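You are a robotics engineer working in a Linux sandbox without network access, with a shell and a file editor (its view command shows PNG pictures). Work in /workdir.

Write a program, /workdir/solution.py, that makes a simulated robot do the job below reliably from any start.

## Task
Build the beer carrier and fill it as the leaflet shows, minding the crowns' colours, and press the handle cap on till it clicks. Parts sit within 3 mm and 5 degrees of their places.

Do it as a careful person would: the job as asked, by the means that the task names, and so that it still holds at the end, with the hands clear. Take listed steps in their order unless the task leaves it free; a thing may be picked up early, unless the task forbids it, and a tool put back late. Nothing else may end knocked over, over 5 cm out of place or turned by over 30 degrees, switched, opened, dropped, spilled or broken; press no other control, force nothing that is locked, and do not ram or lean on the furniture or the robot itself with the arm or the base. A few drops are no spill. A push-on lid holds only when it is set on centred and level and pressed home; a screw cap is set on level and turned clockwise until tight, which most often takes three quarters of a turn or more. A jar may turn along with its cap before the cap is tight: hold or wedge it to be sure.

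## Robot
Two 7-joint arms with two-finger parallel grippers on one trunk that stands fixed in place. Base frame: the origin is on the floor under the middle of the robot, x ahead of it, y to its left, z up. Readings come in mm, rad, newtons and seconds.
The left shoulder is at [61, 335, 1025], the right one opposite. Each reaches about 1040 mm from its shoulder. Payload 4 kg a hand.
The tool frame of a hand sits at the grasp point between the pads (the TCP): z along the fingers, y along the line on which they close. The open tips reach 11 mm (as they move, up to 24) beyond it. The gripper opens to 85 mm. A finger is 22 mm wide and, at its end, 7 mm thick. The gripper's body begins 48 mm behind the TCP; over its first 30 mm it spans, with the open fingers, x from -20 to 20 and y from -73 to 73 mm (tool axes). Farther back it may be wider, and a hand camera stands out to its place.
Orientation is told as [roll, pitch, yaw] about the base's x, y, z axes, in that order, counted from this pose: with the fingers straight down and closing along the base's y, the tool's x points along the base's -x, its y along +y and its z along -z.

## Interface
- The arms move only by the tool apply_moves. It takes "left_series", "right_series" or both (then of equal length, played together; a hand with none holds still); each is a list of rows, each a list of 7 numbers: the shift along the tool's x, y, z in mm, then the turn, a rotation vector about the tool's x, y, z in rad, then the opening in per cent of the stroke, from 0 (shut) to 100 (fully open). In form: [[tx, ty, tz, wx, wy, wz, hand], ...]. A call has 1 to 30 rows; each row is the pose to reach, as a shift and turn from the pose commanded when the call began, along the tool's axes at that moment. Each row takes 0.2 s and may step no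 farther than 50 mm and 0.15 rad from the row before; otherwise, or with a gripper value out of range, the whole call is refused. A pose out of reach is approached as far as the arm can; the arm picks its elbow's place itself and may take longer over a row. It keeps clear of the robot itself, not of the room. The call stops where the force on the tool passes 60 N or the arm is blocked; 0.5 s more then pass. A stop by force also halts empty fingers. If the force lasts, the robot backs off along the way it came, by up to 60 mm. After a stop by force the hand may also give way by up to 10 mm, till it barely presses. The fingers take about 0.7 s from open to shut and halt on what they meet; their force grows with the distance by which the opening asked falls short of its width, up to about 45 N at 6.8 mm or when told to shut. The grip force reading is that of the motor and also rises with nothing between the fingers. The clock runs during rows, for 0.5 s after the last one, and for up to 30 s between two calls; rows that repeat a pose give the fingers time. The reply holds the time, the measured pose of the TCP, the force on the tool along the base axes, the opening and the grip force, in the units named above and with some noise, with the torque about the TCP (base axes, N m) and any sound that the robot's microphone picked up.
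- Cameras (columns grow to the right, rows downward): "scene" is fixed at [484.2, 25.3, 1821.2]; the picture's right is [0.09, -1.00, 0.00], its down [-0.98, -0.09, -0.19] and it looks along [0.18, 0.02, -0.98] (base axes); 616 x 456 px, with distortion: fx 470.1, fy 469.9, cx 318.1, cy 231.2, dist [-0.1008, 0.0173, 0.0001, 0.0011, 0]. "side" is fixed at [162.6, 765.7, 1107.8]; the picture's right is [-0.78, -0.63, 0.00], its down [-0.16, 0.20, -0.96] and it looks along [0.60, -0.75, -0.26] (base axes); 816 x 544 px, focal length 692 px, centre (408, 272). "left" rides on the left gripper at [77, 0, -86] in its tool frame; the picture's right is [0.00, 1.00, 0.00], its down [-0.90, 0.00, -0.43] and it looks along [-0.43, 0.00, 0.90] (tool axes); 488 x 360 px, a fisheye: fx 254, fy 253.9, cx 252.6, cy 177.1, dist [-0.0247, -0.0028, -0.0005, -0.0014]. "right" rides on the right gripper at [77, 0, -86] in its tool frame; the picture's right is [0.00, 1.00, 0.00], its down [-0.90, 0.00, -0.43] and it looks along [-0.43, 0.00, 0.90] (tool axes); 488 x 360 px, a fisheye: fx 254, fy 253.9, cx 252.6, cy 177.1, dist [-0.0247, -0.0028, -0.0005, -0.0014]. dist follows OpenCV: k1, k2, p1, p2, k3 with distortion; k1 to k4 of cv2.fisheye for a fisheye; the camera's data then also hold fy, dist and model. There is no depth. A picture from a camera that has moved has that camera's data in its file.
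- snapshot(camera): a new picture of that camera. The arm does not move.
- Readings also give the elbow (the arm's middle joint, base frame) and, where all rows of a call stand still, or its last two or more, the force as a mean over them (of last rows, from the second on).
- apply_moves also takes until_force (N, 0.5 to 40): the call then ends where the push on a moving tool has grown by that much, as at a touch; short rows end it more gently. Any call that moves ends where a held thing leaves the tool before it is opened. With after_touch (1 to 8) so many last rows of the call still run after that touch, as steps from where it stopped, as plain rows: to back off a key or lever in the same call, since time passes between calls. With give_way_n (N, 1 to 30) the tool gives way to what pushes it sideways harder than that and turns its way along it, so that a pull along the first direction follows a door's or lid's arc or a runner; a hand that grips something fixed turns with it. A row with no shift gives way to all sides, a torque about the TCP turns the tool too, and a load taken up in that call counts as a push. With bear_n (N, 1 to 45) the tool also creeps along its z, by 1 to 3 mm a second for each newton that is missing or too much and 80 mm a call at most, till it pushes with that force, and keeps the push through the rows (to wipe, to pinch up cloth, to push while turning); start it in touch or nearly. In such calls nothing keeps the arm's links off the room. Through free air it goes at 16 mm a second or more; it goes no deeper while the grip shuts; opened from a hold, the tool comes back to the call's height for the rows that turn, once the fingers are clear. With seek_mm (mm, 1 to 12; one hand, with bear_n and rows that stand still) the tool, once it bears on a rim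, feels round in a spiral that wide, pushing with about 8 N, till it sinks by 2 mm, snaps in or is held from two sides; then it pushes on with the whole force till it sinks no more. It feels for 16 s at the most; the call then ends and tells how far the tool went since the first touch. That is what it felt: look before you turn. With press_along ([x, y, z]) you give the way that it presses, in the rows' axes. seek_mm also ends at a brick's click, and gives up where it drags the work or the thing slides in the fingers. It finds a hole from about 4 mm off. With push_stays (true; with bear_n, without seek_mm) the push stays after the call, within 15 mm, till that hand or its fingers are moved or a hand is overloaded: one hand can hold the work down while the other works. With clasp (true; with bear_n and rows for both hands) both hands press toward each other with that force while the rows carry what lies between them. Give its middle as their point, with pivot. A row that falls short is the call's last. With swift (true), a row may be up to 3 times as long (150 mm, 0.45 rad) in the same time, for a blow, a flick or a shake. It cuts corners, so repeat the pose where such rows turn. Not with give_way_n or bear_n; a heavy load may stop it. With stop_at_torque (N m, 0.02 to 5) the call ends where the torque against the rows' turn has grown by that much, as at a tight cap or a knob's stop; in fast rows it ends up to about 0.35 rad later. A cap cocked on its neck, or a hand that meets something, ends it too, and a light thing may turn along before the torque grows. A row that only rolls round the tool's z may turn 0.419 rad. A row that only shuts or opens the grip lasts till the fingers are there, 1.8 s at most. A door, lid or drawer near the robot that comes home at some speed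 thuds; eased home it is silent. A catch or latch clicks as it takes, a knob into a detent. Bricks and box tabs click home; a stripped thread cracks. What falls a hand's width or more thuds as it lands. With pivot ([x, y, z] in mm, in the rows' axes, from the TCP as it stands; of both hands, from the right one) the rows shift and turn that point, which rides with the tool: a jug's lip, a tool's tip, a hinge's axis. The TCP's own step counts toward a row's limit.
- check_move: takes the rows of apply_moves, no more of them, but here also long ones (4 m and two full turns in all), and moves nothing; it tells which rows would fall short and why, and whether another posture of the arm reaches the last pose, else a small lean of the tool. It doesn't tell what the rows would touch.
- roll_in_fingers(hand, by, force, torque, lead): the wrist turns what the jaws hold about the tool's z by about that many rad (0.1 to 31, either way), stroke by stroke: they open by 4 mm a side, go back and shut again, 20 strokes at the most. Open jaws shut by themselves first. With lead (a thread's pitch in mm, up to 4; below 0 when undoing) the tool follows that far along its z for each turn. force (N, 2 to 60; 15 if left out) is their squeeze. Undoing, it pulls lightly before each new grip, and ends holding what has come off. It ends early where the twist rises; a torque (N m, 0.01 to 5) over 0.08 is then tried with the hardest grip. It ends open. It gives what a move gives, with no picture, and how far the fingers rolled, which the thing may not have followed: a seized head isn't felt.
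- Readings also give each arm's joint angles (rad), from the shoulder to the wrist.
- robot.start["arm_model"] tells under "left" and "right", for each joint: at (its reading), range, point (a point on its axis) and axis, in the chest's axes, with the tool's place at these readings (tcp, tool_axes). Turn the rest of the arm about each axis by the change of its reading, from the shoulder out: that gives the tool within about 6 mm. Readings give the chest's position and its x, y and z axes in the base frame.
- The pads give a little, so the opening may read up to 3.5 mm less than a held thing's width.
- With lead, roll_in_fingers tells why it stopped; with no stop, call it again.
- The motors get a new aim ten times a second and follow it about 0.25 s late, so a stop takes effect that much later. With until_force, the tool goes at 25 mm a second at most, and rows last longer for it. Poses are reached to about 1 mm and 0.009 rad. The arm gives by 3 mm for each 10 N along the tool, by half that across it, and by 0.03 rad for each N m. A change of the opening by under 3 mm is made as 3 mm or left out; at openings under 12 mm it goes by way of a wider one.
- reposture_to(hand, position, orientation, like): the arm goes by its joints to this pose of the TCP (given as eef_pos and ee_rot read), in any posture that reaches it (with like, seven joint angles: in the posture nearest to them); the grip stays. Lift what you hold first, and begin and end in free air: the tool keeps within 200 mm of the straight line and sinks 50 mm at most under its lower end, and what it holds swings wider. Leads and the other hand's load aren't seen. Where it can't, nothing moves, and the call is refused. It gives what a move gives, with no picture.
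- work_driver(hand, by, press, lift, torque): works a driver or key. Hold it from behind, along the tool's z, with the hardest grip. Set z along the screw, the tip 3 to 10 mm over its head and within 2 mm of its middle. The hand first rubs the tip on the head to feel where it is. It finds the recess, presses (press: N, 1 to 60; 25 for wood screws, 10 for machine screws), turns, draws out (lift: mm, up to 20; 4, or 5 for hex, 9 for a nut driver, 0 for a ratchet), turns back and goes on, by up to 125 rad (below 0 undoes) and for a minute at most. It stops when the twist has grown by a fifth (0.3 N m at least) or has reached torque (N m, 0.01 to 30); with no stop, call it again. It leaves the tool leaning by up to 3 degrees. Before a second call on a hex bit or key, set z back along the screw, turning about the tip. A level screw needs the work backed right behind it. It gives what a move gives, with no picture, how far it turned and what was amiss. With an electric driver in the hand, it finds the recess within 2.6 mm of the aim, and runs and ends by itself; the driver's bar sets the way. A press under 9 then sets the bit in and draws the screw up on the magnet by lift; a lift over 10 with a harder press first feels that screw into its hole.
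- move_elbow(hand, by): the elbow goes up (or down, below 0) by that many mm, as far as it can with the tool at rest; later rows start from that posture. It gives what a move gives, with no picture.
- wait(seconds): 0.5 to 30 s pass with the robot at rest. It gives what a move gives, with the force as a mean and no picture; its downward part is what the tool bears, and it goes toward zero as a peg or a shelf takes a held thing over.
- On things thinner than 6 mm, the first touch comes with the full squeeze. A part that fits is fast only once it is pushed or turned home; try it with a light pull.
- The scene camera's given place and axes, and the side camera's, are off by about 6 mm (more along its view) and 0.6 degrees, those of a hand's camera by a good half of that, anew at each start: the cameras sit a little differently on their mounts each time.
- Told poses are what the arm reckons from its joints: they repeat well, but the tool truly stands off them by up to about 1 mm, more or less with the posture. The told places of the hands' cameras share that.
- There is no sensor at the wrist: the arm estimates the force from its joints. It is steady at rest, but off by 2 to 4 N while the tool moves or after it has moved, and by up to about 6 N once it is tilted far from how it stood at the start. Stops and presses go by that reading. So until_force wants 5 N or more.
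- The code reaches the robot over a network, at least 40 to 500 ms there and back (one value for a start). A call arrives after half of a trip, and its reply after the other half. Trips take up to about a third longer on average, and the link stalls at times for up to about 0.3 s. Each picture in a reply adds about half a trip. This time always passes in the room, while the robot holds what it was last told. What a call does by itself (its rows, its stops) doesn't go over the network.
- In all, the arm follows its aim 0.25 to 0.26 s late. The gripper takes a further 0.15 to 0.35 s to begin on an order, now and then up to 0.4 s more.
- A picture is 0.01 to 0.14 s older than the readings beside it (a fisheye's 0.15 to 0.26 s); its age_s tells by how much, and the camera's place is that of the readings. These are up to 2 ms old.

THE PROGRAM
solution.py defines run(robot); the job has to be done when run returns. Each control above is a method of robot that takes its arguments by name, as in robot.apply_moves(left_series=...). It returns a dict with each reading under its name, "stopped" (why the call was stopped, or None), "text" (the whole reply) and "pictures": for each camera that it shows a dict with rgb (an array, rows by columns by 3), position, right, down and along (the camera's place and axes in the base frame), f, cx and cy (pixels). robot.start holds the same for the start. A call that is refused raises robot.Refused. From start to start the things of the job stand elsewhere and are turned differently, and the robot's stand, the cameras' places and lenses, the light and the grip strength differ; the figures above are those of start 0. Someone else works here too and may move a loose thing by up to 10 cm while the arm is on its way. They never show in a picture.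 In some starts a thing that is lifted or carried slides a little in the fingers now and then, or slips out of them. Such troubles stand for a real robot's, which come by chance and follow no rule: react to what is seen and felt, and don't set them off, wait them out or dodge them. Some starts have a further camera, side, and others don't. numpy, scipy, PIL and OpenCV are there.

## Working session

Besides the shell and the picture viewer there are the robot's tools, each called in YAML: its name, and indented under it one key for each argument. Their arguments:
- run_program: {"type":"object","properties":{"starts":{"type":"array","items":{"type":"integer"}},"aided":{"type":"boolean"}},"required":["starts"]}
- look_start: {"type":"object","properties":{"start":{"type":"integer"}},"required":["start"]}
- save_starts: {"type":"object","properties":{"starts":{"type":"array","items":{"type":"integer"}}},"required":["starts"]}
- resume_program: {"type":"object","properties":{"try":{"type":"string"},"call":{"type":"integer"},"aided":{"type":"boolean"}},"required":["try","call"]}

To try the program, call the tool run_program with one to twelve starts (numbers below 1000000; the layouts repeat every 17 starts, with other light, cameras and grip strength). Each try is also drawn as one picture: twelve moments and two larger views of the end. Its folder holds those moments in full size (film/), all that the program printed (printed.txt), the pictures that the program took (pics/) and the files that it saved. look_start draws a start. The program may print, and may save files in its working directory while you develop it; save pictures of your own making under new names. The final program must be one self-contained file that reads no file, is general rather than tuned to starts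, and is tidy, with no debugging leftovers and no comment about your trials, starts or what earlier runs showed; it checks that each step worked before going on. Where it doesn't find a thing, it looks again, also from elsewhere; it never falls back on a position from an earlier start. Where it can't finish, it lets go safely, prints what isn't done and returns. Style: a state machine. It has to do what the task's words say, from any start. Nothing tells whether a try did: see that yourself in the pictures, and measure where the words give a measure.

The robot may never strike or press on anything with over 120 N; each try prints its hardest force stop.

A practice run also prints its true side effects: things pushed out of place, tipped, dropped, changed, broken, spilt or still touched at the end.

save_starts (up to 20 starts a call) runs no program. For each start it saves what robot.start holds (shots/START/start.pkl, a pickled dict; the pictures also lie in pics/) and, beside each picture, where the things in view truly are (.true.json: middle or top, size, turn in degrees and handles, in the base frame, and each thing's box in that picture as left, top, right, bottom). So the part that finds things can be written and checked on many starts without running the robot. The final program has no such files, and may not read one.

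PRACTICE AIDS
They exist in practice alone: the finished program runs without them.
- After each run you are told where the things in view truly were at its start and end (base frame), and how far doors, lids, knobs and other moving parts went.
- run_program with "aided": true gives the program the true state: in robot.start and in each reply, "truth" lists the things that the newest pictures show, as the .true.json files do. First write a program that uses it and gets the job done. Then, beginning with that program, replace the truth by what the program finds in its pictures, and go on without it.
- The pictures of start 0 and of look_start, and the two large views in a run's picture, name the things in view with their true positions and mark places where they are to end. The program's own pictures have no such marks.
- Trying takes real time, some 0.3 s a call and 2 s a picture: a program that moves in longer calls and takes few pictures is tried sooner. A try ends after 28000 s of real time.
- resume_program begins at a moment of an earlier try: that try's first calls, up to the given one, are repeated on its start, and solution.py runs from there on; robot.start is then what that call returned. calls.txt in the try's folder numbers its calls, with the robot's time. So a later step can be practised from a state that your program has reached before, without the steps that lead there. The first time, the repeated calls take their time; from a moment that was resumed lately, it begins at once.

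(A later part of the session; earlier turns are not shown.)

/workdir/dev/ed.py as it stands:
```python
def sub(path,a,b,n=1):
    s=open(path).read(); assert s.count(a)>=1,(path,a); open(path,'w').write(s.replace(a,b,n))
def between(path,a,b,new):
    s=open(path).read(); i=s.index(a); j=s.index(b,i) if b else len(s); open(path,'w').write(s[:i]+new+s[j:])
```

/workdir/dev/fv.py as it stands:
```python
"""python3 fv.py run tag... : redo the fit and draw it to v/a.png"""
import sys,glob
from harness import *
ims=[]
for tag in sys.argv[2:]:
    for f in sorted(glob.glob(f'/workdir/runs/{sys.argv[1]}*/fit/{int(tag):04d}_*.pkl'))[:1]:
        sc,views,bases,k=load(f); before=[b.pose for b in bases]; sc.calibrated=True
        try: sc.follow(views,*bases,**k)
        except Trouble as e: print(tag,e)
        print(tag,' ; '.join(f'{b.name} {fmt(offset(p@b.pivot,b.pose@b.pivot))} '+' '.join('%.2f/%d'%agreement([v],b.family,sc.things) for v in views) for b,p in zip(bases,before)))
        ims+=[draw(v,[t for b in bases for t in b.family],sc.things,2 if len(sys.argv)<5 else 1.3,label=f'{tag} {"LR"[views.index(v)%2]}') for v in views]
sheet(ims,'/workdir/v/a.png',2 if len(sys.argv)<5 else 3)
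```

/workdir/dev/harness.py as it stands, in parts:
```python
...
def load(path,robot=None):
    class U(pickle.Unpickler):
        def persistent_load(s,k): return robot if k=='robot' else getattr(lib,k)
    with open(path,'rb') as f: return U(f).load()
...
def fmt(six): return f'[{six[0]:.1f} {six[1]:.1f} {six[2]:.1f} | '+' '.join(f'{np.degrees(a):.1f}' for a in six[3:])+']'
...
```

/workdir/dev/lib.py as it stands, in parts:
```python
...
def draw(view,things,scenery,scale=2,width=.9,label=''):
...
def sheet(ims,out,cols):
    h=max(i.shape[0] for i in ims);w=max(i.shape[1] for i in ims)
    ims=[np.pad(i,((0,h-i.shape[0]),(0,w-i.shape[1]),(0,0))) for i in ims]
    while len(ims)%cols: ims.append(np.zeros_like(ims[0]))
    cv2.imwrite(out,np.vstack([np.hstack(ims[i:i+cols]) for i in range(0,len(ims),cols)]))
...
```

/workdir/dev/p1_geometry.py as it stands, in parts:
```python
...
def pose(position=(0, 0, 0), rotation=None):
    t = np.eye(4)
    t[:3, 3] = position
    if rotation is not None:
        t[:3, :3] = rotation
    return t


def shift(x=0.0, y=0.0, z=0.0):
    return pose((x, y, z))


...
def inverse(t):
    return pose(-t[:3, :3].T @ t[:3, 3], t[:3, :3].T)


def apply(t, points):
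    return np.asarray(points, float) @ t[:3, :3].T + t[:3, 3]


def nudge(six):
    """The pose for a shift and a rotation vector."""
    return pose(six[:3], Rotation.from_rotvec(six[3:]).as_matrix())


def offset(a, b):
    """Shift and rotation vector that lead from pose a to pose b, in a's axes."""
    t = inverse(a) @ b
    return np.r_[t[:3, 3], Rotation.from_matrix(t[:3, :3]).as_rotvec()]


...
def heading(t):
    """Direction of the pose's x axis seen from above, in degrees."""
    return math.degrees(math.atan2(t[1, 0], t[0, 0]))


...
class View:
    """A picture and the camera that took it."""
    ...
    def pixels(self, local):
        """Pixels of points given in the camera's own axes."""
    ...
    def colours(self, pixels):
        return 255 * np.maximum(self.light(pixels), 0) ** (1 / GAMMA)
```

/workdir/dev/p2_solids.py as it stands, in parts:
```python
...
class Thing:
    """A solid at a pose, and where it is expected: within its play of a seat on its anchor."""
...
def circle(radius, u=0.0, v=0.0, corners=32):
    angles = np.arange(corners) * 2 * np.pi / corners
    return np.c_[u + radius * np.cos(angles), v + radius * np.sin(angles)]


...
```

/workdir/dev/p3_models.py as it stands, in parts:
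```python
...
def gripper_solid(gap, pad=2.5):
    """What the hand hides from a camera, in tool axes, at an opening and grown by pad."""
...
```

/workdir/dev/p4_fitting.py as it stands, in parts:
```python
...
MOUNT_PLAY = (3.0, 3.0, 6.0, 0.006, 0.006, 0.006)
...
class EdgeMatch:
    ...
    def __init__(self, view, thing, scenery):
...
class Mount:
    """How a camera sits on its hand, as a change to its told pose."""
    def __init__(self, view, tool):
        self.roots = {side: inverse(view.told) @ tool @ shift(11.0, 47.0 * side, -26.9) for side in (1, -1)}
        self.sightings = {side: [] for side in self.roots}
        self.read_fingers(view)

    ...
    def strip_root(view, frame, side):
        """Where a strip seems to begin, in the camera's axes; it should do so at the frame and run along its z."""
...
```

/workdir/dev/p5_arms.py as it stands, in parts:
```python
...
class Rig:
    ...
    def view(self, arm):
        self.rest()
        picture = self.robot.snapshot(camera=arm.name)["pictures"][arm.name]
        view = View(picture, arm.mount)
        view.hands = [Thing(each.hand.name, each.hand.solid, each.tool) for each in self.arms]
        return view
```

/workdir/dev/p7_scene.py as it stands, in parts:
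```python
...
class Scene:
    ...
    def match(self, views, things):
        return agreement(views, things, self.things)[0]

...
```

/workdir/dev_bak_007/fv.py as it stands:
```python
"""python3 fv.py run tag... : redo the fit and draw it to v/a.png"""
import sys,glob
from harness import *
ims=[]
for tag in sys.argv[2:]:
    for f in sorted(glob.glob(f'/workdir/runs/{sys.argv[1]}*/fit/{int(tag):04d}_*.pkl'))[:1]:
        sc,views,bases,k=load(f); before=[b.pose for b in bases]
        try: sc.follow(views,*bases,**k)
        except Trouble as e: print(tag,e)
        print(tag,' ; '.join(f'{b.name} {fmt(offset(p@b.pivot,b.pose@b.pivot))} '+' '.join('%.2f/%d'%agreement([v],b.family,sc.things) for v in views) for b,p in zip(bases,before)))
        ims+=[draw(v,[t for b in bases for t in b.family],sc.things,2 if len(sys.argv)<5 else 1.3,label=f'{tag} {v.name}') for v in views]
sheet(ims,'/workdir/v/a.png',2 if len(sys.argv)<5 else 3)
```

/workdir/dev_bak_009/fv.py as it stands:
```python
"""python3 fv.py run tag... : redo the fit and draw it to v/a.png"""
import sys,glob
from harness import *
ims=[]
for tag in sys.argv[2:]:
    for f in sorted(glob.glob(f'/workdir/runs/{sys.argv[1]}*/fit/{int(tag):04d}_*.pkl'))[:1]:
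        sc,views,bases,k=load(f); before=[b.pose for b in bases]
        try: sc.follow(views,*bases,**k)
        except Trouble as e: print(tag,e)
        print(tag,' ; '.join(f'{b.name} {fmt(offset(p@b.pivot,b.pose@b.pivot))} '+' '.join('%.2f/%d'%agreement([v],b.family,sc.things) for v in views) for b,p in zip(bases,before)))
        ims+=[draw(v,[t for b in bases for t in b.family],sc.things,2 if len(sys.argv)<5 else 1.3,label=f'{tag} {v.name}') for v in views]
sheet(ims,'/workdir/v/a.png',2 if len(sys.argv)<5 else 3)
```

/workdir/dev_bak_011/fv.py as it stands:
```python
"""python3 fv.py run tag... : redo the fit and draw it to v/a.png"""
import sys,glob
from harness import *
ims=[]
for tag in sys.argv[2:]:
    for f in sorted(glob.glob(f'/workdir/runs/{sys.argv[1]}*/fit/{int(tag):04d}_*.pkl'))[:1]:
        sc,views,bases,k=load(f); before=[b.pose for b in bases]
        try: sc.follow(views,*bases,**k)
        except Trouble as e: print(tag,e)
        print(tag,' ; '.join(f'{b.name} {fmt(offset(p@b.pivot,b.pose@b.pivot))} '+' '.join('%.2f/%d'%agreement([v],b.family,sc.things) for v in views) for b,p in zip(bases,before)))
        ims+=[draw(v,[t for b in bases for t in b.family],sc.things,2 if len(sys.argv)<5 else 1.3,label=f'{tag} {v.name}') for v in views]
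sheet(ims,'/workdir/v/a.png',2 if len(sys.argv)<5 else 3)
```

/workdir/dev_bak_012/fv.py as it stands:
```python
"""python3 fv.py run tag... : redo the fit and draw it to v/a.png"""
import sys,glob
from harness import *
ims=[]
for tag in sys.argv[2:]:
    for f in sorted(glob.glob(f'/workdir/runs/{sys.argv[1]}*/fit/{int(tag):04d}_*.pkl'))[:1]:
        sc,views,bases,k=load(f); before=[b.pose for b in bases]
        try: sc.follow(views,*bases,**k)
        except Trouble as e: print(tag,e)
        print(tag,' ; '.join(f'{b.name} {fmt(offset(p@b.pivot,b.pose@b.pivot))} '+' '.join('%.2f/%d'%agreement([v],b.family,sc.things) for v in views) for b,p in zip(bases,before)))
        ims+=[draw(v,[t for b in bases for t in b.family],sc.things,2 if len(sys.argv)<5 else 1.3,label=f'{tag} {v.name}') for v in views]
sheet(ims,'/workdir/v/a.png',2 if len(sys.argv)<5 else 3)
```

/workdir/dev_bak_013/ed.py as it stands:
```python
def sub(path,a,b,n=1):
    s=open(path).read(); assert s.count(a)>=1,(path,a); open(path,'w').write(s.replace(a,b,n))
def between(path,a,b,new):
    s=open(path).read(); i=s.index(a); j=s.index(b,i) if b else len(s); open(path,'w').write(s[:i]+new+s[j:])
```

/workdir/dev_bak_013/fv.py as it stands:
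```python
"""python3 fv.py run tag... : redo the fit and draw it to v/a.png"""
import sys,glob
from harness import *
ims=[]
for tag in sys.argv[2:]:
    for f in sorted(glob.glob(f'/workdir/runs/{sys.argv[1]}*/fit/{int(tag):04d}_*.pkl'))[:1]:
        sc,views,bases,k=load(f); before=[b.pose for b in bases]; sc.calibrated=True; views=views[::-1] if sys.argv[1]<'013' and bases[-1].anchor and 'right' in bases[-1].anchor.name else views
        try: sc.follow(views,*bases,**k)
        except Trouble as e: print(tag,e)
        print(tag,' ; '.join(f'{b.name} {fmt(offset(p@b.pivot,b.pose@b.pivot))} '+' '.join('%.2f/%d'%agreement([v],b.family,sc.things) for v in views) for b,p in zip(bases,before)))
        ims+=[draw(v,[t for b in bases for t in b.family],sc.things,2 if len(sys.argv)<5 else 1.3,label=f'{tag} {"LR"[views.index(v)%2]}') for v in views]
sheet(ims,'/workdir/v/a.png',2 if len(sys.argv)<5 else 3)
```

View /workdir/runs/014_start30/film.png

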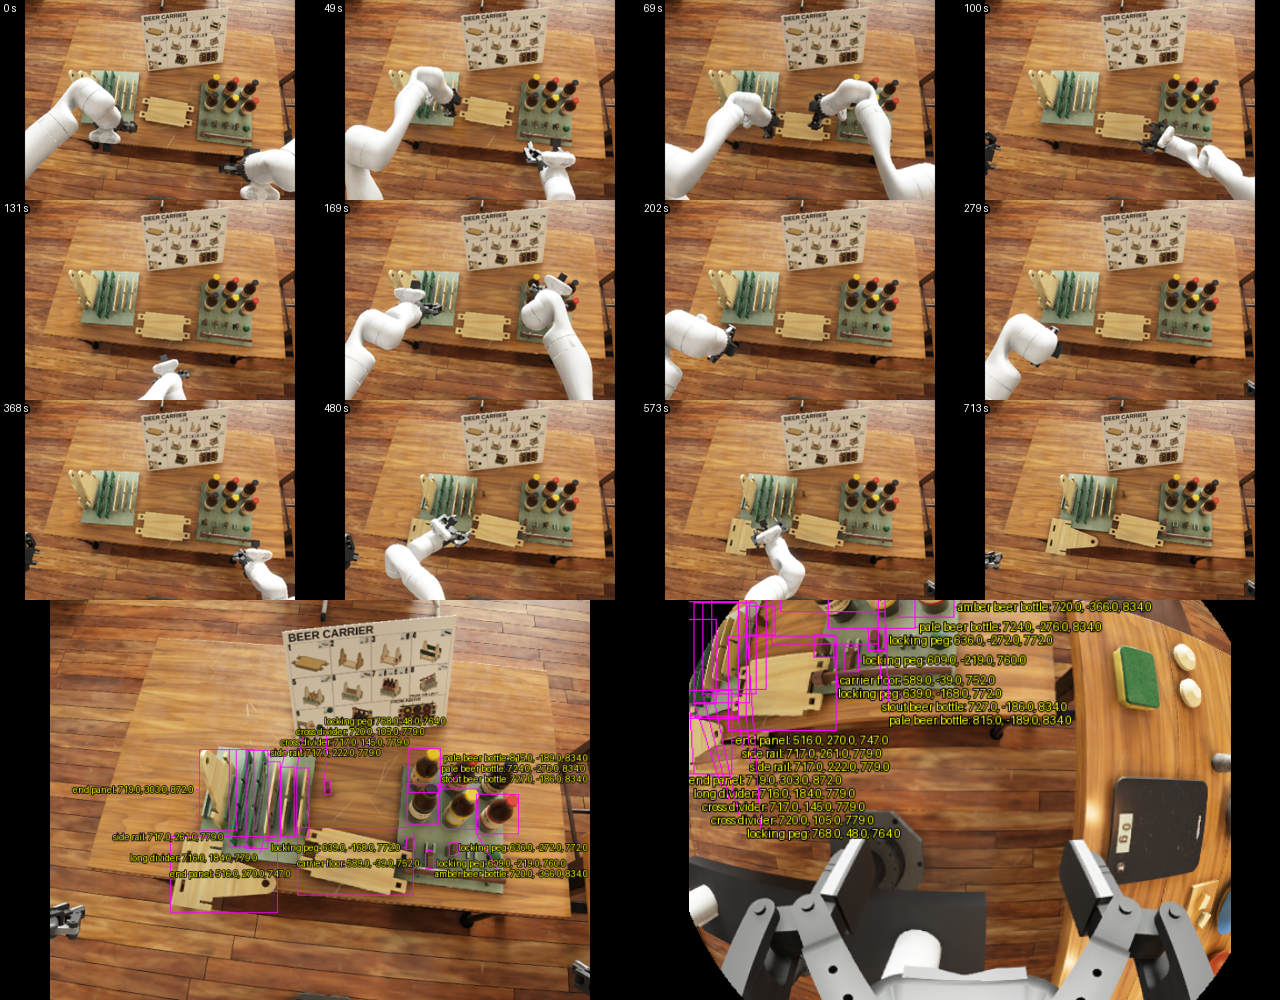

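```bash
cd /workdir/runs; awk '/== choose @120/,/== retrieve @146/' 014_start30/log.txt | cut -c1-420 | head -50; cd ../dev; OMP_NUM_THREADS=1 python fv.py 014_start30 124
```

```text
== choose @120 t386 
  plan right end panel left part 1 grip [1] margin 2.5 cost 1.1
== fetch @120 t386 right end panel
  #121 apply l t389 [ 370.4  430.  1100.1] F [-0.3, -1.9, -0.1] M [0.08, -0.08, -0.02] gap 22.9 rows 2 [0. 0. 0.]  
  #122 repos l t394 [ 713.1  438.5 1027.6] F [0.0, -2.8, -0.4] M [0.33, -0.15, 0.12] gap 22.9   
  FIT 0124_26 rack moved [3.0 2.2 1.5 | 0.0 -0.0 0.2] 0.63/898 ; end panel moved [1.9 4.7 1.8 | -0.0 -0.2 0.4] 0.99/175 cpu 1.1
  err end panel [ -1.4 -41.6  -2.2] ; end panel [-2.4  0.4 -2.2]
  TRUTH #124 amber beer bottle at [720.0, -365.0, 834.0] off [ 4. -7.  0.] yaw -92.0 tilt 0 ; cross divider at [738.0, 204.0, 779.0] off [ -0. -39.  -1.] yaw 2.0 tilt 0 ; end panel at [730.0, 402.0, 872.0] off [ -1. -42.  -2.] yaw 2.0 tilt 0 ; long divider at [735.0, 282.0, 779.0] off [ -3. -39.  -1.] yaw 2.0 tilt 0 ; pale beer bottle at [815.0, -189.0, 834.0] off [ 10. -12.   0.] yaw -67.0 tilt 0 ; side rail 
  #125 apply l t400 [730.9 443.7 982.8] F [-0.7, -2.6, 0.6] M [0.24, -0.22, 0.13] gap 22.9 rows 9 [ 1.9 -4.8 48.7] {'until_force': 12} 
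  #126 apply l t402 [730.8 443.8 983.1] F [-0.7, -2.6, 1.0] M [0.21, -0.06, 0.13] gap 8.8 rows 2 [0. 0. 0.]  
  #127 apply l t404 [ 731.3  444.1 1028.5] F [-2.5, -1.2, -4.0] M [0.02, -0.59, -0.02] gap 8.8 rows 6 [ 15.5  -0.  -42.2] {'until_force': 30} 
== carry @127 t404 right end panel
  #128 repos r t406 [710.2  34.  893. ] F [-0.7, -0.2, 1.8] M [0.0, 0.11, -0.11] gap 23.6   
  #129 repos r t409 [ 369.6 -430.  1099.9] F [-2.0, 0.3, 1.6] M [0.12, -0.33, -0.01] gap 23.6   
  #130 repos l t412 [ 731.   445.4 1077.9] F [-0.6, -1.0, -4.5] M [0.04, -0.42, -0.07] gap 8.8   
  #131 repos l t414 [ 606.4  175.6 1142.5] F [-0.4, 6.4, -1.5] M [1.83, -0.73, 0.46] gap 18.0   
  #132 apply l t416 [ 605.5  175.5 1165.6] F [-0.6, 4.1, -2.7] M [1.66, -0.2, 0.54] gap 17.3 rows 6 [  8.7  -1.4 -23.4] {'until_force': 20} 
PRINT carry: the left arm was stopped on its way
== choose @132 t416 
== carry @132 t416 right end panel
  #133 repos l t418 [ 616.3    1.3 1090.1] F [-4.1, -6.9, 0.1] M [0.66, -0.57, 0.19] gap 0.0   STOP stopped (left hand): the held thing left the tool; the commanded pose is now the measured 
     | heard: thud, thud
     | stopped (left hand): the held thing left the tool; the commanded pose is now the measured one
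PRINT carry: the end panel slipped out of the left hand
== retrieve @133 t418 right end panel
  #134 repos l t422 [ 369.6  430.4 1100.2] F [1.5, -2.3, 0.1] M [0.27, 0.17, -0.07] gap 0.0   
  #135 apply r t424 [ 369.6 -429.9 1099.8] F [-1.0, 0.4, 2.0] M [-0.05, -0.18, -0.14] gap 85.1 rows 2 [0. 0. 0.]  
  #136 repos r t427 [634.4   4.2 996.8] F [0.1, -2.0, 2.6] M [0.34, 0.01, 0.02] gap 85.1   
  #139 repos r t432 [ 623.4  -33.4 1006.9] F [-1.4, -0.6, 1.6] M [0.16, -0.11, 0.1] gap 85.1   
  #140 repos r t437 [ 592.1 -143.6  921.9] F [-2.0, -0.7, 2.3] M [-0.1, 0.06, -0.21] gap 85.1   
  #143 repos r t444 [573.8 -11.3 950.8] F [-1.2, -1.2, 0.8] M [0.1, -0.07, -0.09] gap 85.1   
  #144 repos r t447 [556.7 119.5 920.5] F [-0.8, -2.7, 2.0] M [0.35, -0.07, 0.27] gap 85.1   
  FIT 0146_27 floor moved [0.0 0.0 0.0 | 0.0 0.0 0.0] 0.26/185 0.22/202 0.24/243 cpu 1.2
  err floor [-11.6 -73.1   0.2]
  TRUTH #146 amber beer bottle at [720.0, -366.0, 834.0] off [ 4. -8.  0.] yaw -92.0 tilt 0 ; carrier floor at [589.0, -39.0, 752.0] off [-12. -73.   0.] yaw -98.0 tilt 0 ; cross divider at [717.0, 145.0, 779.0] off [-21. -98.  -1.] yaw 0.0 tilt 0 ; cross divider at [720.0, 105.0, 779.0] off [ -18. -138.   -1.] yaw 0.0 tilt 0 ; end panel at [516.0, 270.0, 747.0] off [-216. -213. -127.] yaw -2.0 tilt 90 ; end p
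  FIT 0146_28 rack moved [0.0 0.0 0.0 | 0.0 0.0 0.0] 0.30/493 0.45/174 0.39/259 cpu 3.7
  FIT 0146_29 mat moved [0.6 -1.7 0.0 | -0.0 -0.1 0.1] 0.84/642 0.72/379 0.86/479 cpu 4.3
  TRUTH #146 carrier floor at [589.0, -39.0, 752.0] off [-12. -73.   0.] yaw -98.0 tilt 0 ; cross divider at [717.0, 145.0, 779.0] off [-21. -98.  -1.] yaw 0.0 tilt 0 ; cross divider at [720.0, 105.0, 779.0] off [ -18. -138.   -1.] yaw 0.0 tilt 0 ; end panel at [516.0, 270.0, 747.0] off [-216. -213. -127.] yaw -2.0 tilt 90 ; end panel at [719.0, 303.0, 872.0] off [ -13. -180.   -2.] yaw 0.0 tilt 0 ; locking pe
  RETRIEVE R0146_30 end panel False [    0.     0. -3000.] rpy [0. 0. 0.] centre [    0.      0.  -2876.5] 0.00/0 cpu 606.5
PRINT retrieve: the end panel is not in sight
  cpu 616
== retrieve @146 t449 right end panel
124 rack [3.0 2.2 1.5 | 0.0 -0.0 0.2] 0.63/898 ; end panel [1.9 4.7 1.8 | -0.0 -0.2 0.4] 0.99/175
```

```bash
cd /workdir/runs; head -30 014_start30/log.txt | cut -c1-250; ls 014_start30/pics | head; ls 014_start30/ck | head -5; cat ../dev/t20.py | head -60
```

```text
cwd /workdir/runs/014_start30
== survey @0 t0 
  #1 repos l t4 [ 502.9  187.5 1051.5] F [-2.0, -0.5, 0.4] M [-0.03, -0.43, -0.11] gap 85.1   
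  #2 repos l t13 [ 480.2  189.8 1044.5] F [-2.8, -1.5, -0.1] M [0.19, -0.43, 0.17] gap 85.1   
  #5 repos r t27 [ 480.4 -189.6 1045. ] F [-1.2, -3.0, 1.1] M [0.11, 0.09, 0.21] gap 85.1   
== set_floor @7 t28 
  #8 apply l t44 [ 480.2  189.7 1044.6] F [-2.1, -3.9, -1.7] M [0.34, -0.43, 0.28] gap 50.4 rows 2 [0. 0. 0.]  
  #9 repos l t48 [661.3 173.7 825. ] F [0.0, -0.9, 0.5] M [0.11, -0.05, -0.09] gap 50.4   
  FIT 0011_1 floor moved [-16.6 -17.4 0.0 | -0.0 0.0 -1.6] 0.71/152 cpu 0.3
  err floor [-0.8 -3.9  0.1]
  TRUTH #11 amber beer bottle at [720.0, -365.0, 834.0] off [-17. -24.   1.] yaw -92.0 tilt 0 ; cross divider at [736.0, 243.0, 779.0] off [-7. 14.  1.] yaw 2.0 tilt 0 ; cross divider at [738.0, 204.0, 779.0] off [ -5. -25.   1.] yaw 2.0 tilt 0 ; end
  #12 apply l t53 [647.7 148.1 770.6] F [0.0, -0.6, 0.4] M [0.0, -0.05, -0.03] gap 50.4 rows 12 [-16.2 -13.3  57.8] {'until_force': 12} 
  #13 apply l t55 [647.4 148.4 771.6] F [-0.1, -2.6, 0.0] M [0.39, -0.05, -0.12] gap 30.1 rows 2 [0. 0. 0.]  
  #14 apply l t59 [566.3 155.5 771.4] F [0.7, 0.1, 0.1] M [0.23, 0.07, 0.01] gap 30.1 rows 11 [  4.1 -81.3  -0.7] {'until_force': 25} 
  #15 apply l t61 [566.5 155.6 771.5] F [1.1, -1.4, 0.5] M [0.12, 0.15, 0.01] gap 50.4 rows 2 [0. 0. 0.]  
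  #16 apply l t62 [566.5 165.4 825. ] F [0.3, -1.5, -1.0] M [0.1, 0.05, 0.05] gap 50.4 rows 3 [ -0.   0. -55.]  
  FIT 0018_2 floor moved [-0.3 -0.4 -0.0 | 0.0 -0.0 2.4] 0.74/172 cpu 0.3
  err floor [-0.5 -4.1  0. ]
== calibrate @18 t64 
  #19 repos r t69 [621.9  -0.  898.6] F [-2.9, -0.5, 1.5] M [-0.18, -0.55, -0.07] gap 85.1   
  FIT 0021_3 floor moved [0.8 -2.6 0.1 | -0.0 0.0 -2.6] 1.00/184 cpu 0.1
  err floor [-1.4 -1.6 -0. ]
  #22 repos l t74 [ 369.7  430.1 1099.7] F [0.5, -1.0, 0.8] M [-0.08, -0.14, 0.0] gap 50.4   
  #23 repos r t78 [553.7 118.3 882. ] F [-0.2, -0.1, 1.5] M [0.13, -0.02, -0.15] gap 85.1   
  FIT 0025_4 floor moved [-0.5 2.4 -0.2 | -0.0 0.0 -0.3] 0.94/250 cpu 0.1
  err floor [-1.2 -3.3 -0. ]
  #26 repos r t84 [441.4  77.3 963.9] F [-1.0, 1.0, 1.4] M [-0.06, 0.21, -0.3] gap 85.1   
  #27 repos r t90 [449.3  37.1 805.2] F [-1.8, -0.4, 0.5] M [-0.11, 0.2, -0.17] gap 85.1   
  FIT 0029_5 floor moved [-2.4 1.0 -0.3 | 0.0 -0.0 0.6] 0.98/237 cpu 0.1
  err floor [ 1.7 -3.1 -0. ]
000_left.json
000_left.png
000_right.json
000_right.png
000_scene.json
000_scene.png
000_side.json
000_side.png
005_left.json
005_left.png
0000.pkl
0007.pkl
0018.pkl
0053.pkl
0056.pkl
"""Replay the two-view fits of a run; part-against-floor error by the truth."""
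import sys,glob,time,multiprocessing as mp
from harness import *
def one(f):
    sc,views,bases,k=load(f)
    if len(views)<2 or len(bases)<2: return None
    part=bases[1]; held=part.anchor is not None
    if held and 'right' in part.anchor.name and not getattr(views[0],'led',0) and hasattr(Scene,'register'): views=views[::-1]
    if hasattr(Scene,'register'): sc.calibrated=True
    t=time.process_time(); lost=0
    try: sc.follow(views,*bases,**k)
    except Lost: lost=1
    def err(p,key):
        c=apply(p.pose,p.solid.box.mean(0)); e=[np.array(x['centre'])-c for x in sc.truth if key in x['name'] and 'centre' in x]
        return min(e,key=np.linalg.norm) if e else np.full(3,np.nan)
    rel=err(part,part.name)-err(sc.floor,'floor')
    if np.linalg.norm(rel)>40: rel[:]=np.nan
    return dict(f=f.split('/')[-3][4:]+':'+f.split('/')[-1][:4],name=part.name,held=held,rel=rel,lost=lost,cpu=time.process_time()-t,P=inverse(sc.floor.pose)@part.pose,
        fl=[agreement([v],sc.floor.family,sc.things) for v in views],pt=[agreement([v],[part],sc.things) for v in views],sup=support(views,sc.floor.family+[part],sc.things))
if __name__=='__main__':
    with mp.Pool(2) as p: R=[r for r in p.map(one,sorted(glob.glob(f'/workdir/runs/{sys.argv[1]}*/fit/*.pkl')),2) if r]
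    pickle.dump(R,open(sys.argv[2],'wb'))
    print(len(R),'lost',sum(r['lost'] for r in R),'cpu %.1f'%np.mean([r['cpu'] for r in R]),'support %.1f'%np.mean([r['sup'] for r in R]),'floor views under .75:',sum(a<.75 and n>40 for r in R for a,n in r['fl']))
    for n in sorted({r['name'] for r in R}):
        for h in(True,False):
            e=np.array([r['rel'] for r in R if r['name']==n and r['held']==h]).reshape(-1,3); e=e[~np.isnan(e[:,0])]
            if len(e): print(f'  {n:14}',h,len(e),'mean',e.mean(0),'sd',e.std(0),'max',np.abs(e-np.median(e,0)).max(0))
```

```bash
cd /workdir/dev; ls ../runs/014_start30/pics | sed -n 9,20p; cat > sv.py <<'E'
"""Replay the survey of a run from its pictures."""
import sys,glob
from harness import *
def survey(run,verbose=True):
    d=f'/workdir/runs/{run}'
    job=load(d+'/ck/0000.pkl'); pics=[f for f in sorted(glob.glob(d+'/pics/*.png')) if not os.path.basename(f).startswith('000')][:2]
    def overview(arm):
        f=next(f for f in pics if arm.name in os.path.basename(f)); j=json.load(open(f[:-4]+'.json')); j['rgb']=cv2.imread(f)[...,::-1].copy()
        v=View(j,arm.mount); M=pose([77,0,-86],Rotation.from_matrix(np.array([[0,1,0],[-.9023,0,-.431],[-.431,0,.9023]]).T).as_matrix())
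        v.hands=[Thing(arm.name,gripper_solid(85),v.told@inverse(M))]; views.append(v); return v
    views=[]; job.overview=overview
    if verbose:
        def spy(name):
            f=getattr(Scene,name)
            def g(sc,*a,**k):
                r=f(sc,*a,**k)
                if name!='settle' or depth[0]==0: print(name,[f'{b.name} {b.pose[:3,3]} {heading(b.pose):.1f} '+'/'.join('%.2f'%sc.match([v],b.family) for v in views) for b in sc.bases],[fmt(offset(np.eye(4),x.mount.pose)) for x in job.rig.arms])
                return r
            return g
        depth=[1]
        for n in('find','calibrate'): setattr(Scene,n,spy(n))
    job.survey(); return job,views
if __name__=='__main__':
    job,views=survey(sys.argv[1]); sc=job.scene
    sheet([draw(v,sc.things,sc.things,2) for v in views],'/workdir/v/a.png',2)
E
OMP_NUM_THREADS=1 python sv.py 014_start30
```

```text
005_left.json
005_left.png
009_right.json
009_right.png
015_left.json
015_left.png
024_left.json
024_left.png
028_right.json
028_right.png
033_right.json
033_right.png
find ['floor [0. 0. 0.] 0.0 0.00/0.09', 'rack [727.98 346.43 739.95] 6.6 0.93/0.55', 'mat [0. 0. 0.] 0.0 0.13/0.18'] ['[-3.4 -1.8 4.7 | 0.0 -1.8 -3.9]', '[-1.3 -0.4 4.8 | 0.0 -2.0 -4.3]']
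find ['floor [0. 0. 0.] 0.0 0.00/0.14', 'rack [727.98 346.43 739.95] 6.6 0.93/0.51', 'mat [ 711.64 -251.46  739.85] 2.4 0.41/0.95'] ['[-3.4 -1.8 4.7 | 0.0 -1.8 -3.9]', '[-1.3 -0.4 4.8 | 0.0 -2.0 -4.3]']
find ['floor [695.63  45.08 739.93] -0.7 0.95/0.47', 'rack [727.98 346.43 739.95] 6.6 0.56/0.51', 'mat [ 711.64 -251.46  739.85] 2.4 0.45/0.95'] ['[-3.4 -1.8 4.7 | 0.0 -1.8 -3.9]', '[-1.3 -0.4 4.8 | 0.0 -2.0 -4.3]']
calibrate ['floor [695.63  45.08 739.93] -0.7 0.94/0.51', 'rack [729.79 349.08 739.25] 6.7 0.93/0.61', 'mat [ 712.36 -250.43  738.99] 2.6 0.46/0.95'] ['[-4.3 -2.1 4.8 | -0.1 -1.4 -4.0]', '[-2.6 -0.9 4.9 | -0.3 -1.5 -4.6]']
```

View /workdir/v/a.png

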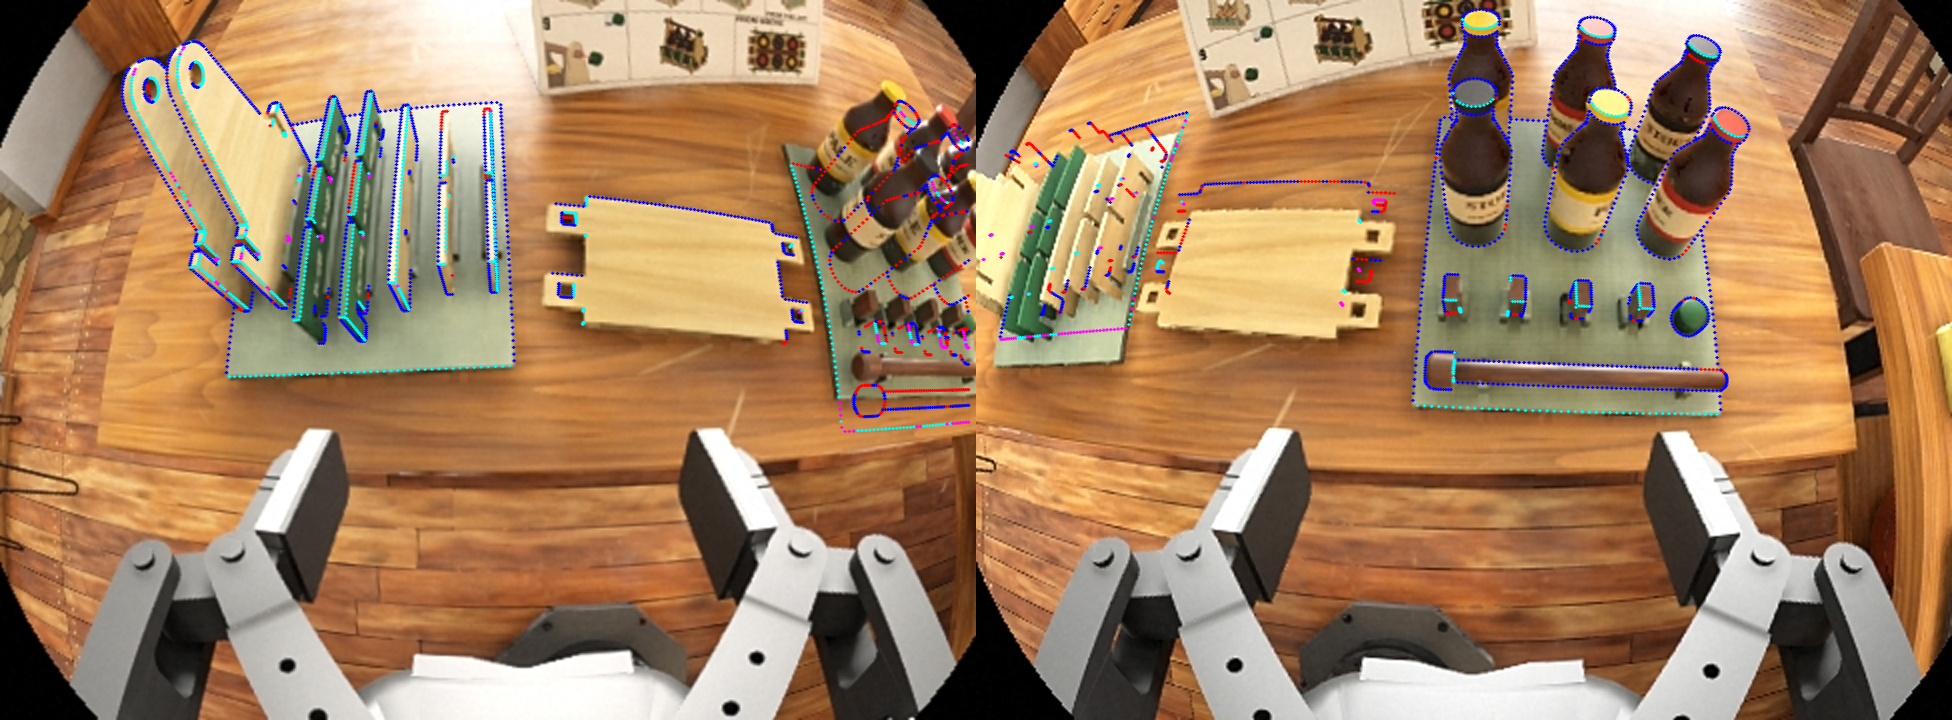

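```bash
cd /workdir/dev; cat > fs.py <<'E'
"""Draw the rectified finger strips with the found root."""
import sys,glob
from harness import *
M0=pose([77,0,-86],Rotation.from_matrix(np.array([[0,1,0],[-.9023,0,-.431],[-.431,0,.9023]]).T).as_matrix())
def rd(f):
    j=json.load(open(f[:-4]+'.json')); j['rgb']=cv2.imread(f)[...,::-1].copy(); return View(j)
def strips(f):
    v=rd(f); out=[]
    for side in(-1,1):
        frame=inverse(M0)@shift(11.0,47.0*side,-26.9)
        y,z=np.meshgrid(np.arange(-210,210,2)/10,np.arange(420,-260,-2)/10)
        im=np.ascontiguousarray(np.clip(v.colours(v.pixels(apply(frame,np.stack([0*y,y,z],-1)))),0,255).astype(np.uint8)[...,::-1])
        r=apply(inverse(frame),Mount.strip_root(v,frame,side)); cv2.circle(im,(int((r[1]+21)*5),int((42-r[2])*5)),3,(0,0,255),-1)
        cv2.putText(im,f'{r[1]:.1f} {r[2]:.1f}',(5,15),0,.45,(0,255,255),1); cv2.putText(im,os.path.basename(f)[:-4],(5,330),0,.45,(0,255,255),1); out.append(im)
    return out
if __name__=='__main__':
    fs=[f for f in sorted(glob.glob(f'/workdir/runs/{sys.argv[1]}/pics/*.png')) if 'left' in f or 'right' in f]
    sheet([i for k in map(int,sys.argv[2:]) for i in strips(fs[k])],'/workdir/v/a.png',8)
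E
python fs.py 014_start30 0 2 11 12 1 3 6 7; grep mounts ../runs/01[2-4]*/log.txt | cut -c1-130; ls ../shots | wc -l
```

```text
../runs/012_start21/log.txt:  mounts [-2.1 -2.3 -2.9 | -0.2 0.3 0.0] [0.4 3.4 5.0 | -0.1 0.2 0.2] floor [581.17  26.38 740.52] rpy
../runs/012_start24/log.txt:  mounts [-2.6 -1.6 -7.1 | -0.5 -0.1 -0.3] [-2.3 0.4 -2.9 | -0.1 0.0 0.1] floor [597.53  18.98 741.13]
../runs/012_start26/log.txt:  mounts [-0.8 -0.2 4.9 | -0.2 0.2 -0.4] [1.0 3.8 0.9 | 0.0 0.1 0.1] floor [600.52   8.25 739.88] rpy 
../runs/012_start28/log.txt:  mounts [4.6 -1.5 2.2 | 0.1 0.1 -0.0] [2.7 -2.8 2.2 | -0.0 0.4 -0.2] floor [596.98  22.68 741.34] rpy
../runs/013_start21/log.txt:  mounts [-2.1 -2.3 -2.9 | -0.2 0.3 -0.0] [0.4 3.5 5.0 | -0.1 0.1 0.1] floor [580.79  26.76 740.57] rp
../runs/013_start24/log.txt:  mounts [-2.5 -1.6 -7.2 | -0.5 -0.1 -0.3] [-2.3 0.4 -2.9 | -0.1 0.0 0.1] floor [598.63  17.02 740.97]
../runs/014_start30/log.txt:  mounts [-2.1 0.1 0.2 | -0.1 0.1 0.1] [0.0 1.4 0.4 | -0.4 0.1 -0.3] floor [602.01  33.11 740.65] rpy 
../runs/014_start31/log.txt:  mounts [-2.0 -1.4 -1.9 | 0.2 -0.4 -0.3] [1.0 0.2 -8.5 | 0.1 -0.0 -0.1] floor [601.65  20.36 741.12] 
17
```

View /workdir/v/a.png

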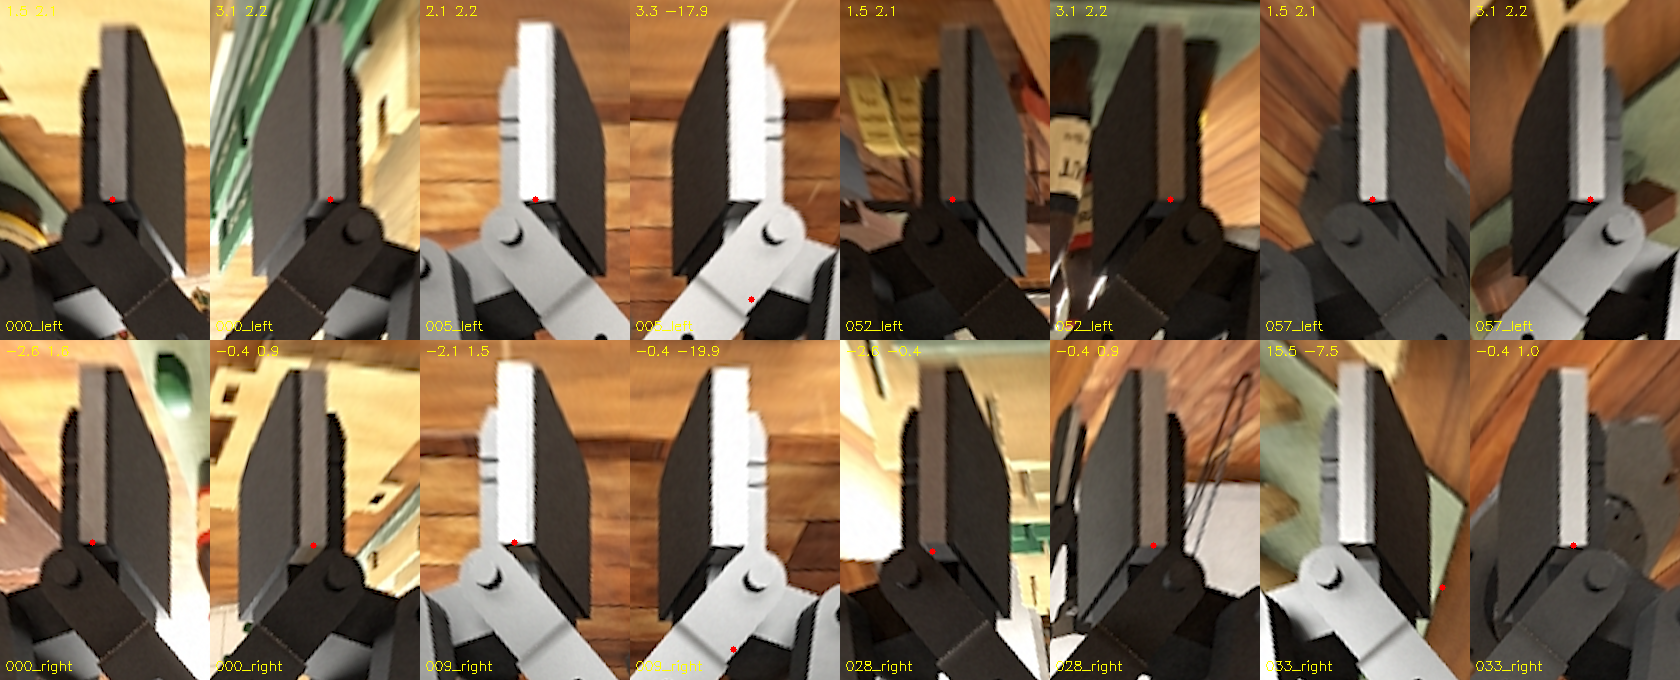

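```bash
cd /workdir/dev; python - <<'E'
from ed import *
between('p4_fitting.py','''    def __init__(self, view, tool):
        self.roots''','    @staticmethod\n    def strip_root','''    def __init__(self, view, tool):
        self.roots = {side: inverse(view.told) @ tool @ shift(11.0, 47.0 * side, -26.9) for side in (1, -1)}
        self.sightings = []
        self.read_fingers(view)

    def read_fingers(self, view):
        """Start afresh from the light strips on the open fingers; sightings that no mount explains are left out."""
        sighting = [self.strip_root(view, root, side) for side, root in self.roots.items()]
        if self.explain(sighting) < 18:
            self.sightings.append(sighting)
        self.explain(np.median(self.sightings, 0) if self.sightings else [])

    def explain(self, sighting):
        """Set up and solve the linear equations that a sighting gives for the change; tells how unlikely that is."""
        slopes, misses = [np.diag(1 / np.array(MOUNT_PLAY))], [np.zeros(6)]
        for root, sight in zip(self.roots.values(), map(unit, sighting)):
            across = (np.eye(3) - np.outer(sight, sight)) / 0.1
            slopes.append(across @ np.c_[np.eye(3), np.cross(np.eye(3), root[:3, 3]).T])
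            misses.append(across @ root[:3, 3])
        self.slopes, self.misses = np.vstack(slopes), np.hstack(misses)
        change = np.linalg.lstsq(self.slopes, self.misses, rcond=None)[0]
        self.pose = nudge(change)
        return np.sum((self.slopes @ change - self.misses) ** 2)

''')
E
cat > fs2.py <<'E'
from fs import *
import multiprocessing as mp
def one(a):
    d,h=a; fs=sorted(glob.glob(f'{d}/pics/*{h}.png'))
    fs=[fs[i] for i in(0,1,4,5,6,7,8) if i<len(fs)] if h=='left' else fs[:7]
    v=rd(fs[0]); m=Mount(v,v.told@inverse(M0)); S=[]
    for f in fs:
        v=rd(f); s=[m.strip_root(v,r,sd) for sd,r in m.roots.items()]; S.append((m.explain(s),np.array(s)))
    med=np.median([s for c,s in S if c<18] or [S[0][1]],0)
    return d.split('/')[-1]+' '+h[0]+' '+' '.join(f'{c:.0f}'+('' if np.abs(s-med).max()<.5 else f'({np.abs(s-med).max():.1f})') for c,s in S)
ds=sorted(glob.glob('/workdir/runs/01[24]*')+glob.glob('/workdir/runs/00[6-9]*'))
seen={}
for d in ds: seen[d.split('_')[-1]]=d
with mp.Pool(2) as p: print('\n'.join(p.map(one,[(d,h) for d in seen.values() for h in('left','right')])))
print([round(Mount.explain(m:=Mount(v:=rd(f),v.told@inverse(M0)),[m.strip_root(v,r,sd) for sd,r in m.roots.items()])) for f in sorted(glob.glob('/workdir/shots/*/pics/*left.png')+glob.glob('/workdir/shots/*/pics/*right.png'))] if 0 else '')
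E
OMP_NUM_THREADS=1 python fs2.py; grep -hE "FIT [0-9_]* (rack|mat) moved" ../runs/013*/log.txt ../runs/014_start31/log.txt | awk '{print $3, $12}' | sort | awk '{a[$1]=a[$1]" "$2} END{for(k in a) print k,a[k]}'; ls ../shots/3 ../shots/3/pics
```

```text
009_start0 l 2 2 1 2 1436(16.5) 1266(19.6) 5(10.6)
009_start0 r 1 1 1572(17.4) 1672(17.3) 1 1 1
006_start1 l 1 1
006_start1 r 1 1
006_start10 l 2 2
006_start10 r 1 1
006_start12 l 2 2
006_start12 r 3 4
008_start2 l 2 730(18.5) 2 2 2 2 839(14.5)
008_start2 r 2 2(0.7) 2 2 2 2(0.7) 2(0.5)
006_start3 l 2 2
006_start3 r 0 0
006_start4 l 4 4
006_start4 r 1 1
009_start5 l 2 2(0.5) 2 2 1430(19.5) 456(18.9) 109(10.5)
009_start5 r 2 2(0.6) 1601(17.5) 4304(20.2) 2 2 2
006_start6 l 1 1
006_start6 r 2 3
006_start7 l 2 2
006_start7 r 2 2
006_start8 l 0 0
006_start8 r 1 1
009_start9 l 2 2 2 2 1000(20.8) 222(15.2) 21(14.5)
009_start9 r 2 2 288(19.3) 7(11.6) 2 2 2
009_start18 l 2 1(0.5) 2 2 2 2 1810(21.4)
009_start18 r 3 3(0.7) 3 3 3 3(0.7) 3(0.6)
009_start20 l 8 7 8 8 8 677(17.7) 1440(20.2)
009_start20 r 6 6 6 6 6 6 6(0.5)
012_start21 l 1 1 1 1 1 1 1
012_start21 r 2 2 2 2 2 2 2
009_start23 l 6 7 6 6 574(23.6)
009_start23 r 2 2 1024(18.2) 1426(18.1) 2 2 2
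012_start24 l 4 4 3 4 4 1844(20.8) 1273(14.2)
012_start24 r 1 0 1855(17.6) 1314(17.5) 0 0 0
012_start26 l 2 2 2 2 2 1634(20.0) 330(14.8)
012_start26 r 1 1 116(18.5) 116(18.4) 1 1 1
012_start28 l 3 3 3 3 3 3 3
012_start28 r 2 2 2 2 2 2 2
014_start30 l 1 726(18.1) 1 1 1 1 1(0.6)
014_start30 r 1 838(18.8) 3(1.8) 203(18.1) 1 1 17(18.8)
014_start31 l 2 2 2 2 2 996(19.8) 533(14.0)
014_start31 r 3 3 104(20.2) 23(13.0) 3 3 3

mat  0.00/0 0.88/294 0.89/483 0.91/312 0.91/339 0.91/386 0.91/481 0.92/158 0.92/309 0.92/330 0.92/342 0.92/444 0.92/448 0.92/474 0.93/271 0.93/315 0.93/562 0.93/839 0.94/174 0.94/270 0.94/383 0.94/526 0.94/604 0.94/817 0.94/846 0.95/384 0.95/403 0.95/508 0.95/559 0.95/812 0.96/136 0.96/461 0.96/661 0.97/514 0.97/546 0.97/867 0.98/125 0.98/132 0.98/172 0.98/317 0.98/403 0.99/172 1.00/113 1.00/132 1.00/224 1.00/3 1.00/84
rack  0.70/1021 0.94/519 0.94/784 0.95/140 0.95/453 0.95/549 0.95/638 0.95/853 0.95/907 0.96/404 0.96/535 0.96/76 0.96/888 0.96/933 0.97/350 0.97/355 0.97/448 0.97/844 0.98/298 0.98/311 0.98/314 0.98/348 0.98/411 0.98/446 0.99/174 0.99/175 1.00/176 1.00/18 1.00/8
../shots/3:
pics
start.pkl

../shots/3/pics:
000_left.json
000_left.png
000_left.true.json
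000_right.json
000_right.png
000_right.true.json
000_scene.json
000_scene.png
000_scene.true.json
000_side.json
000_side.png
000_side.true.json
```

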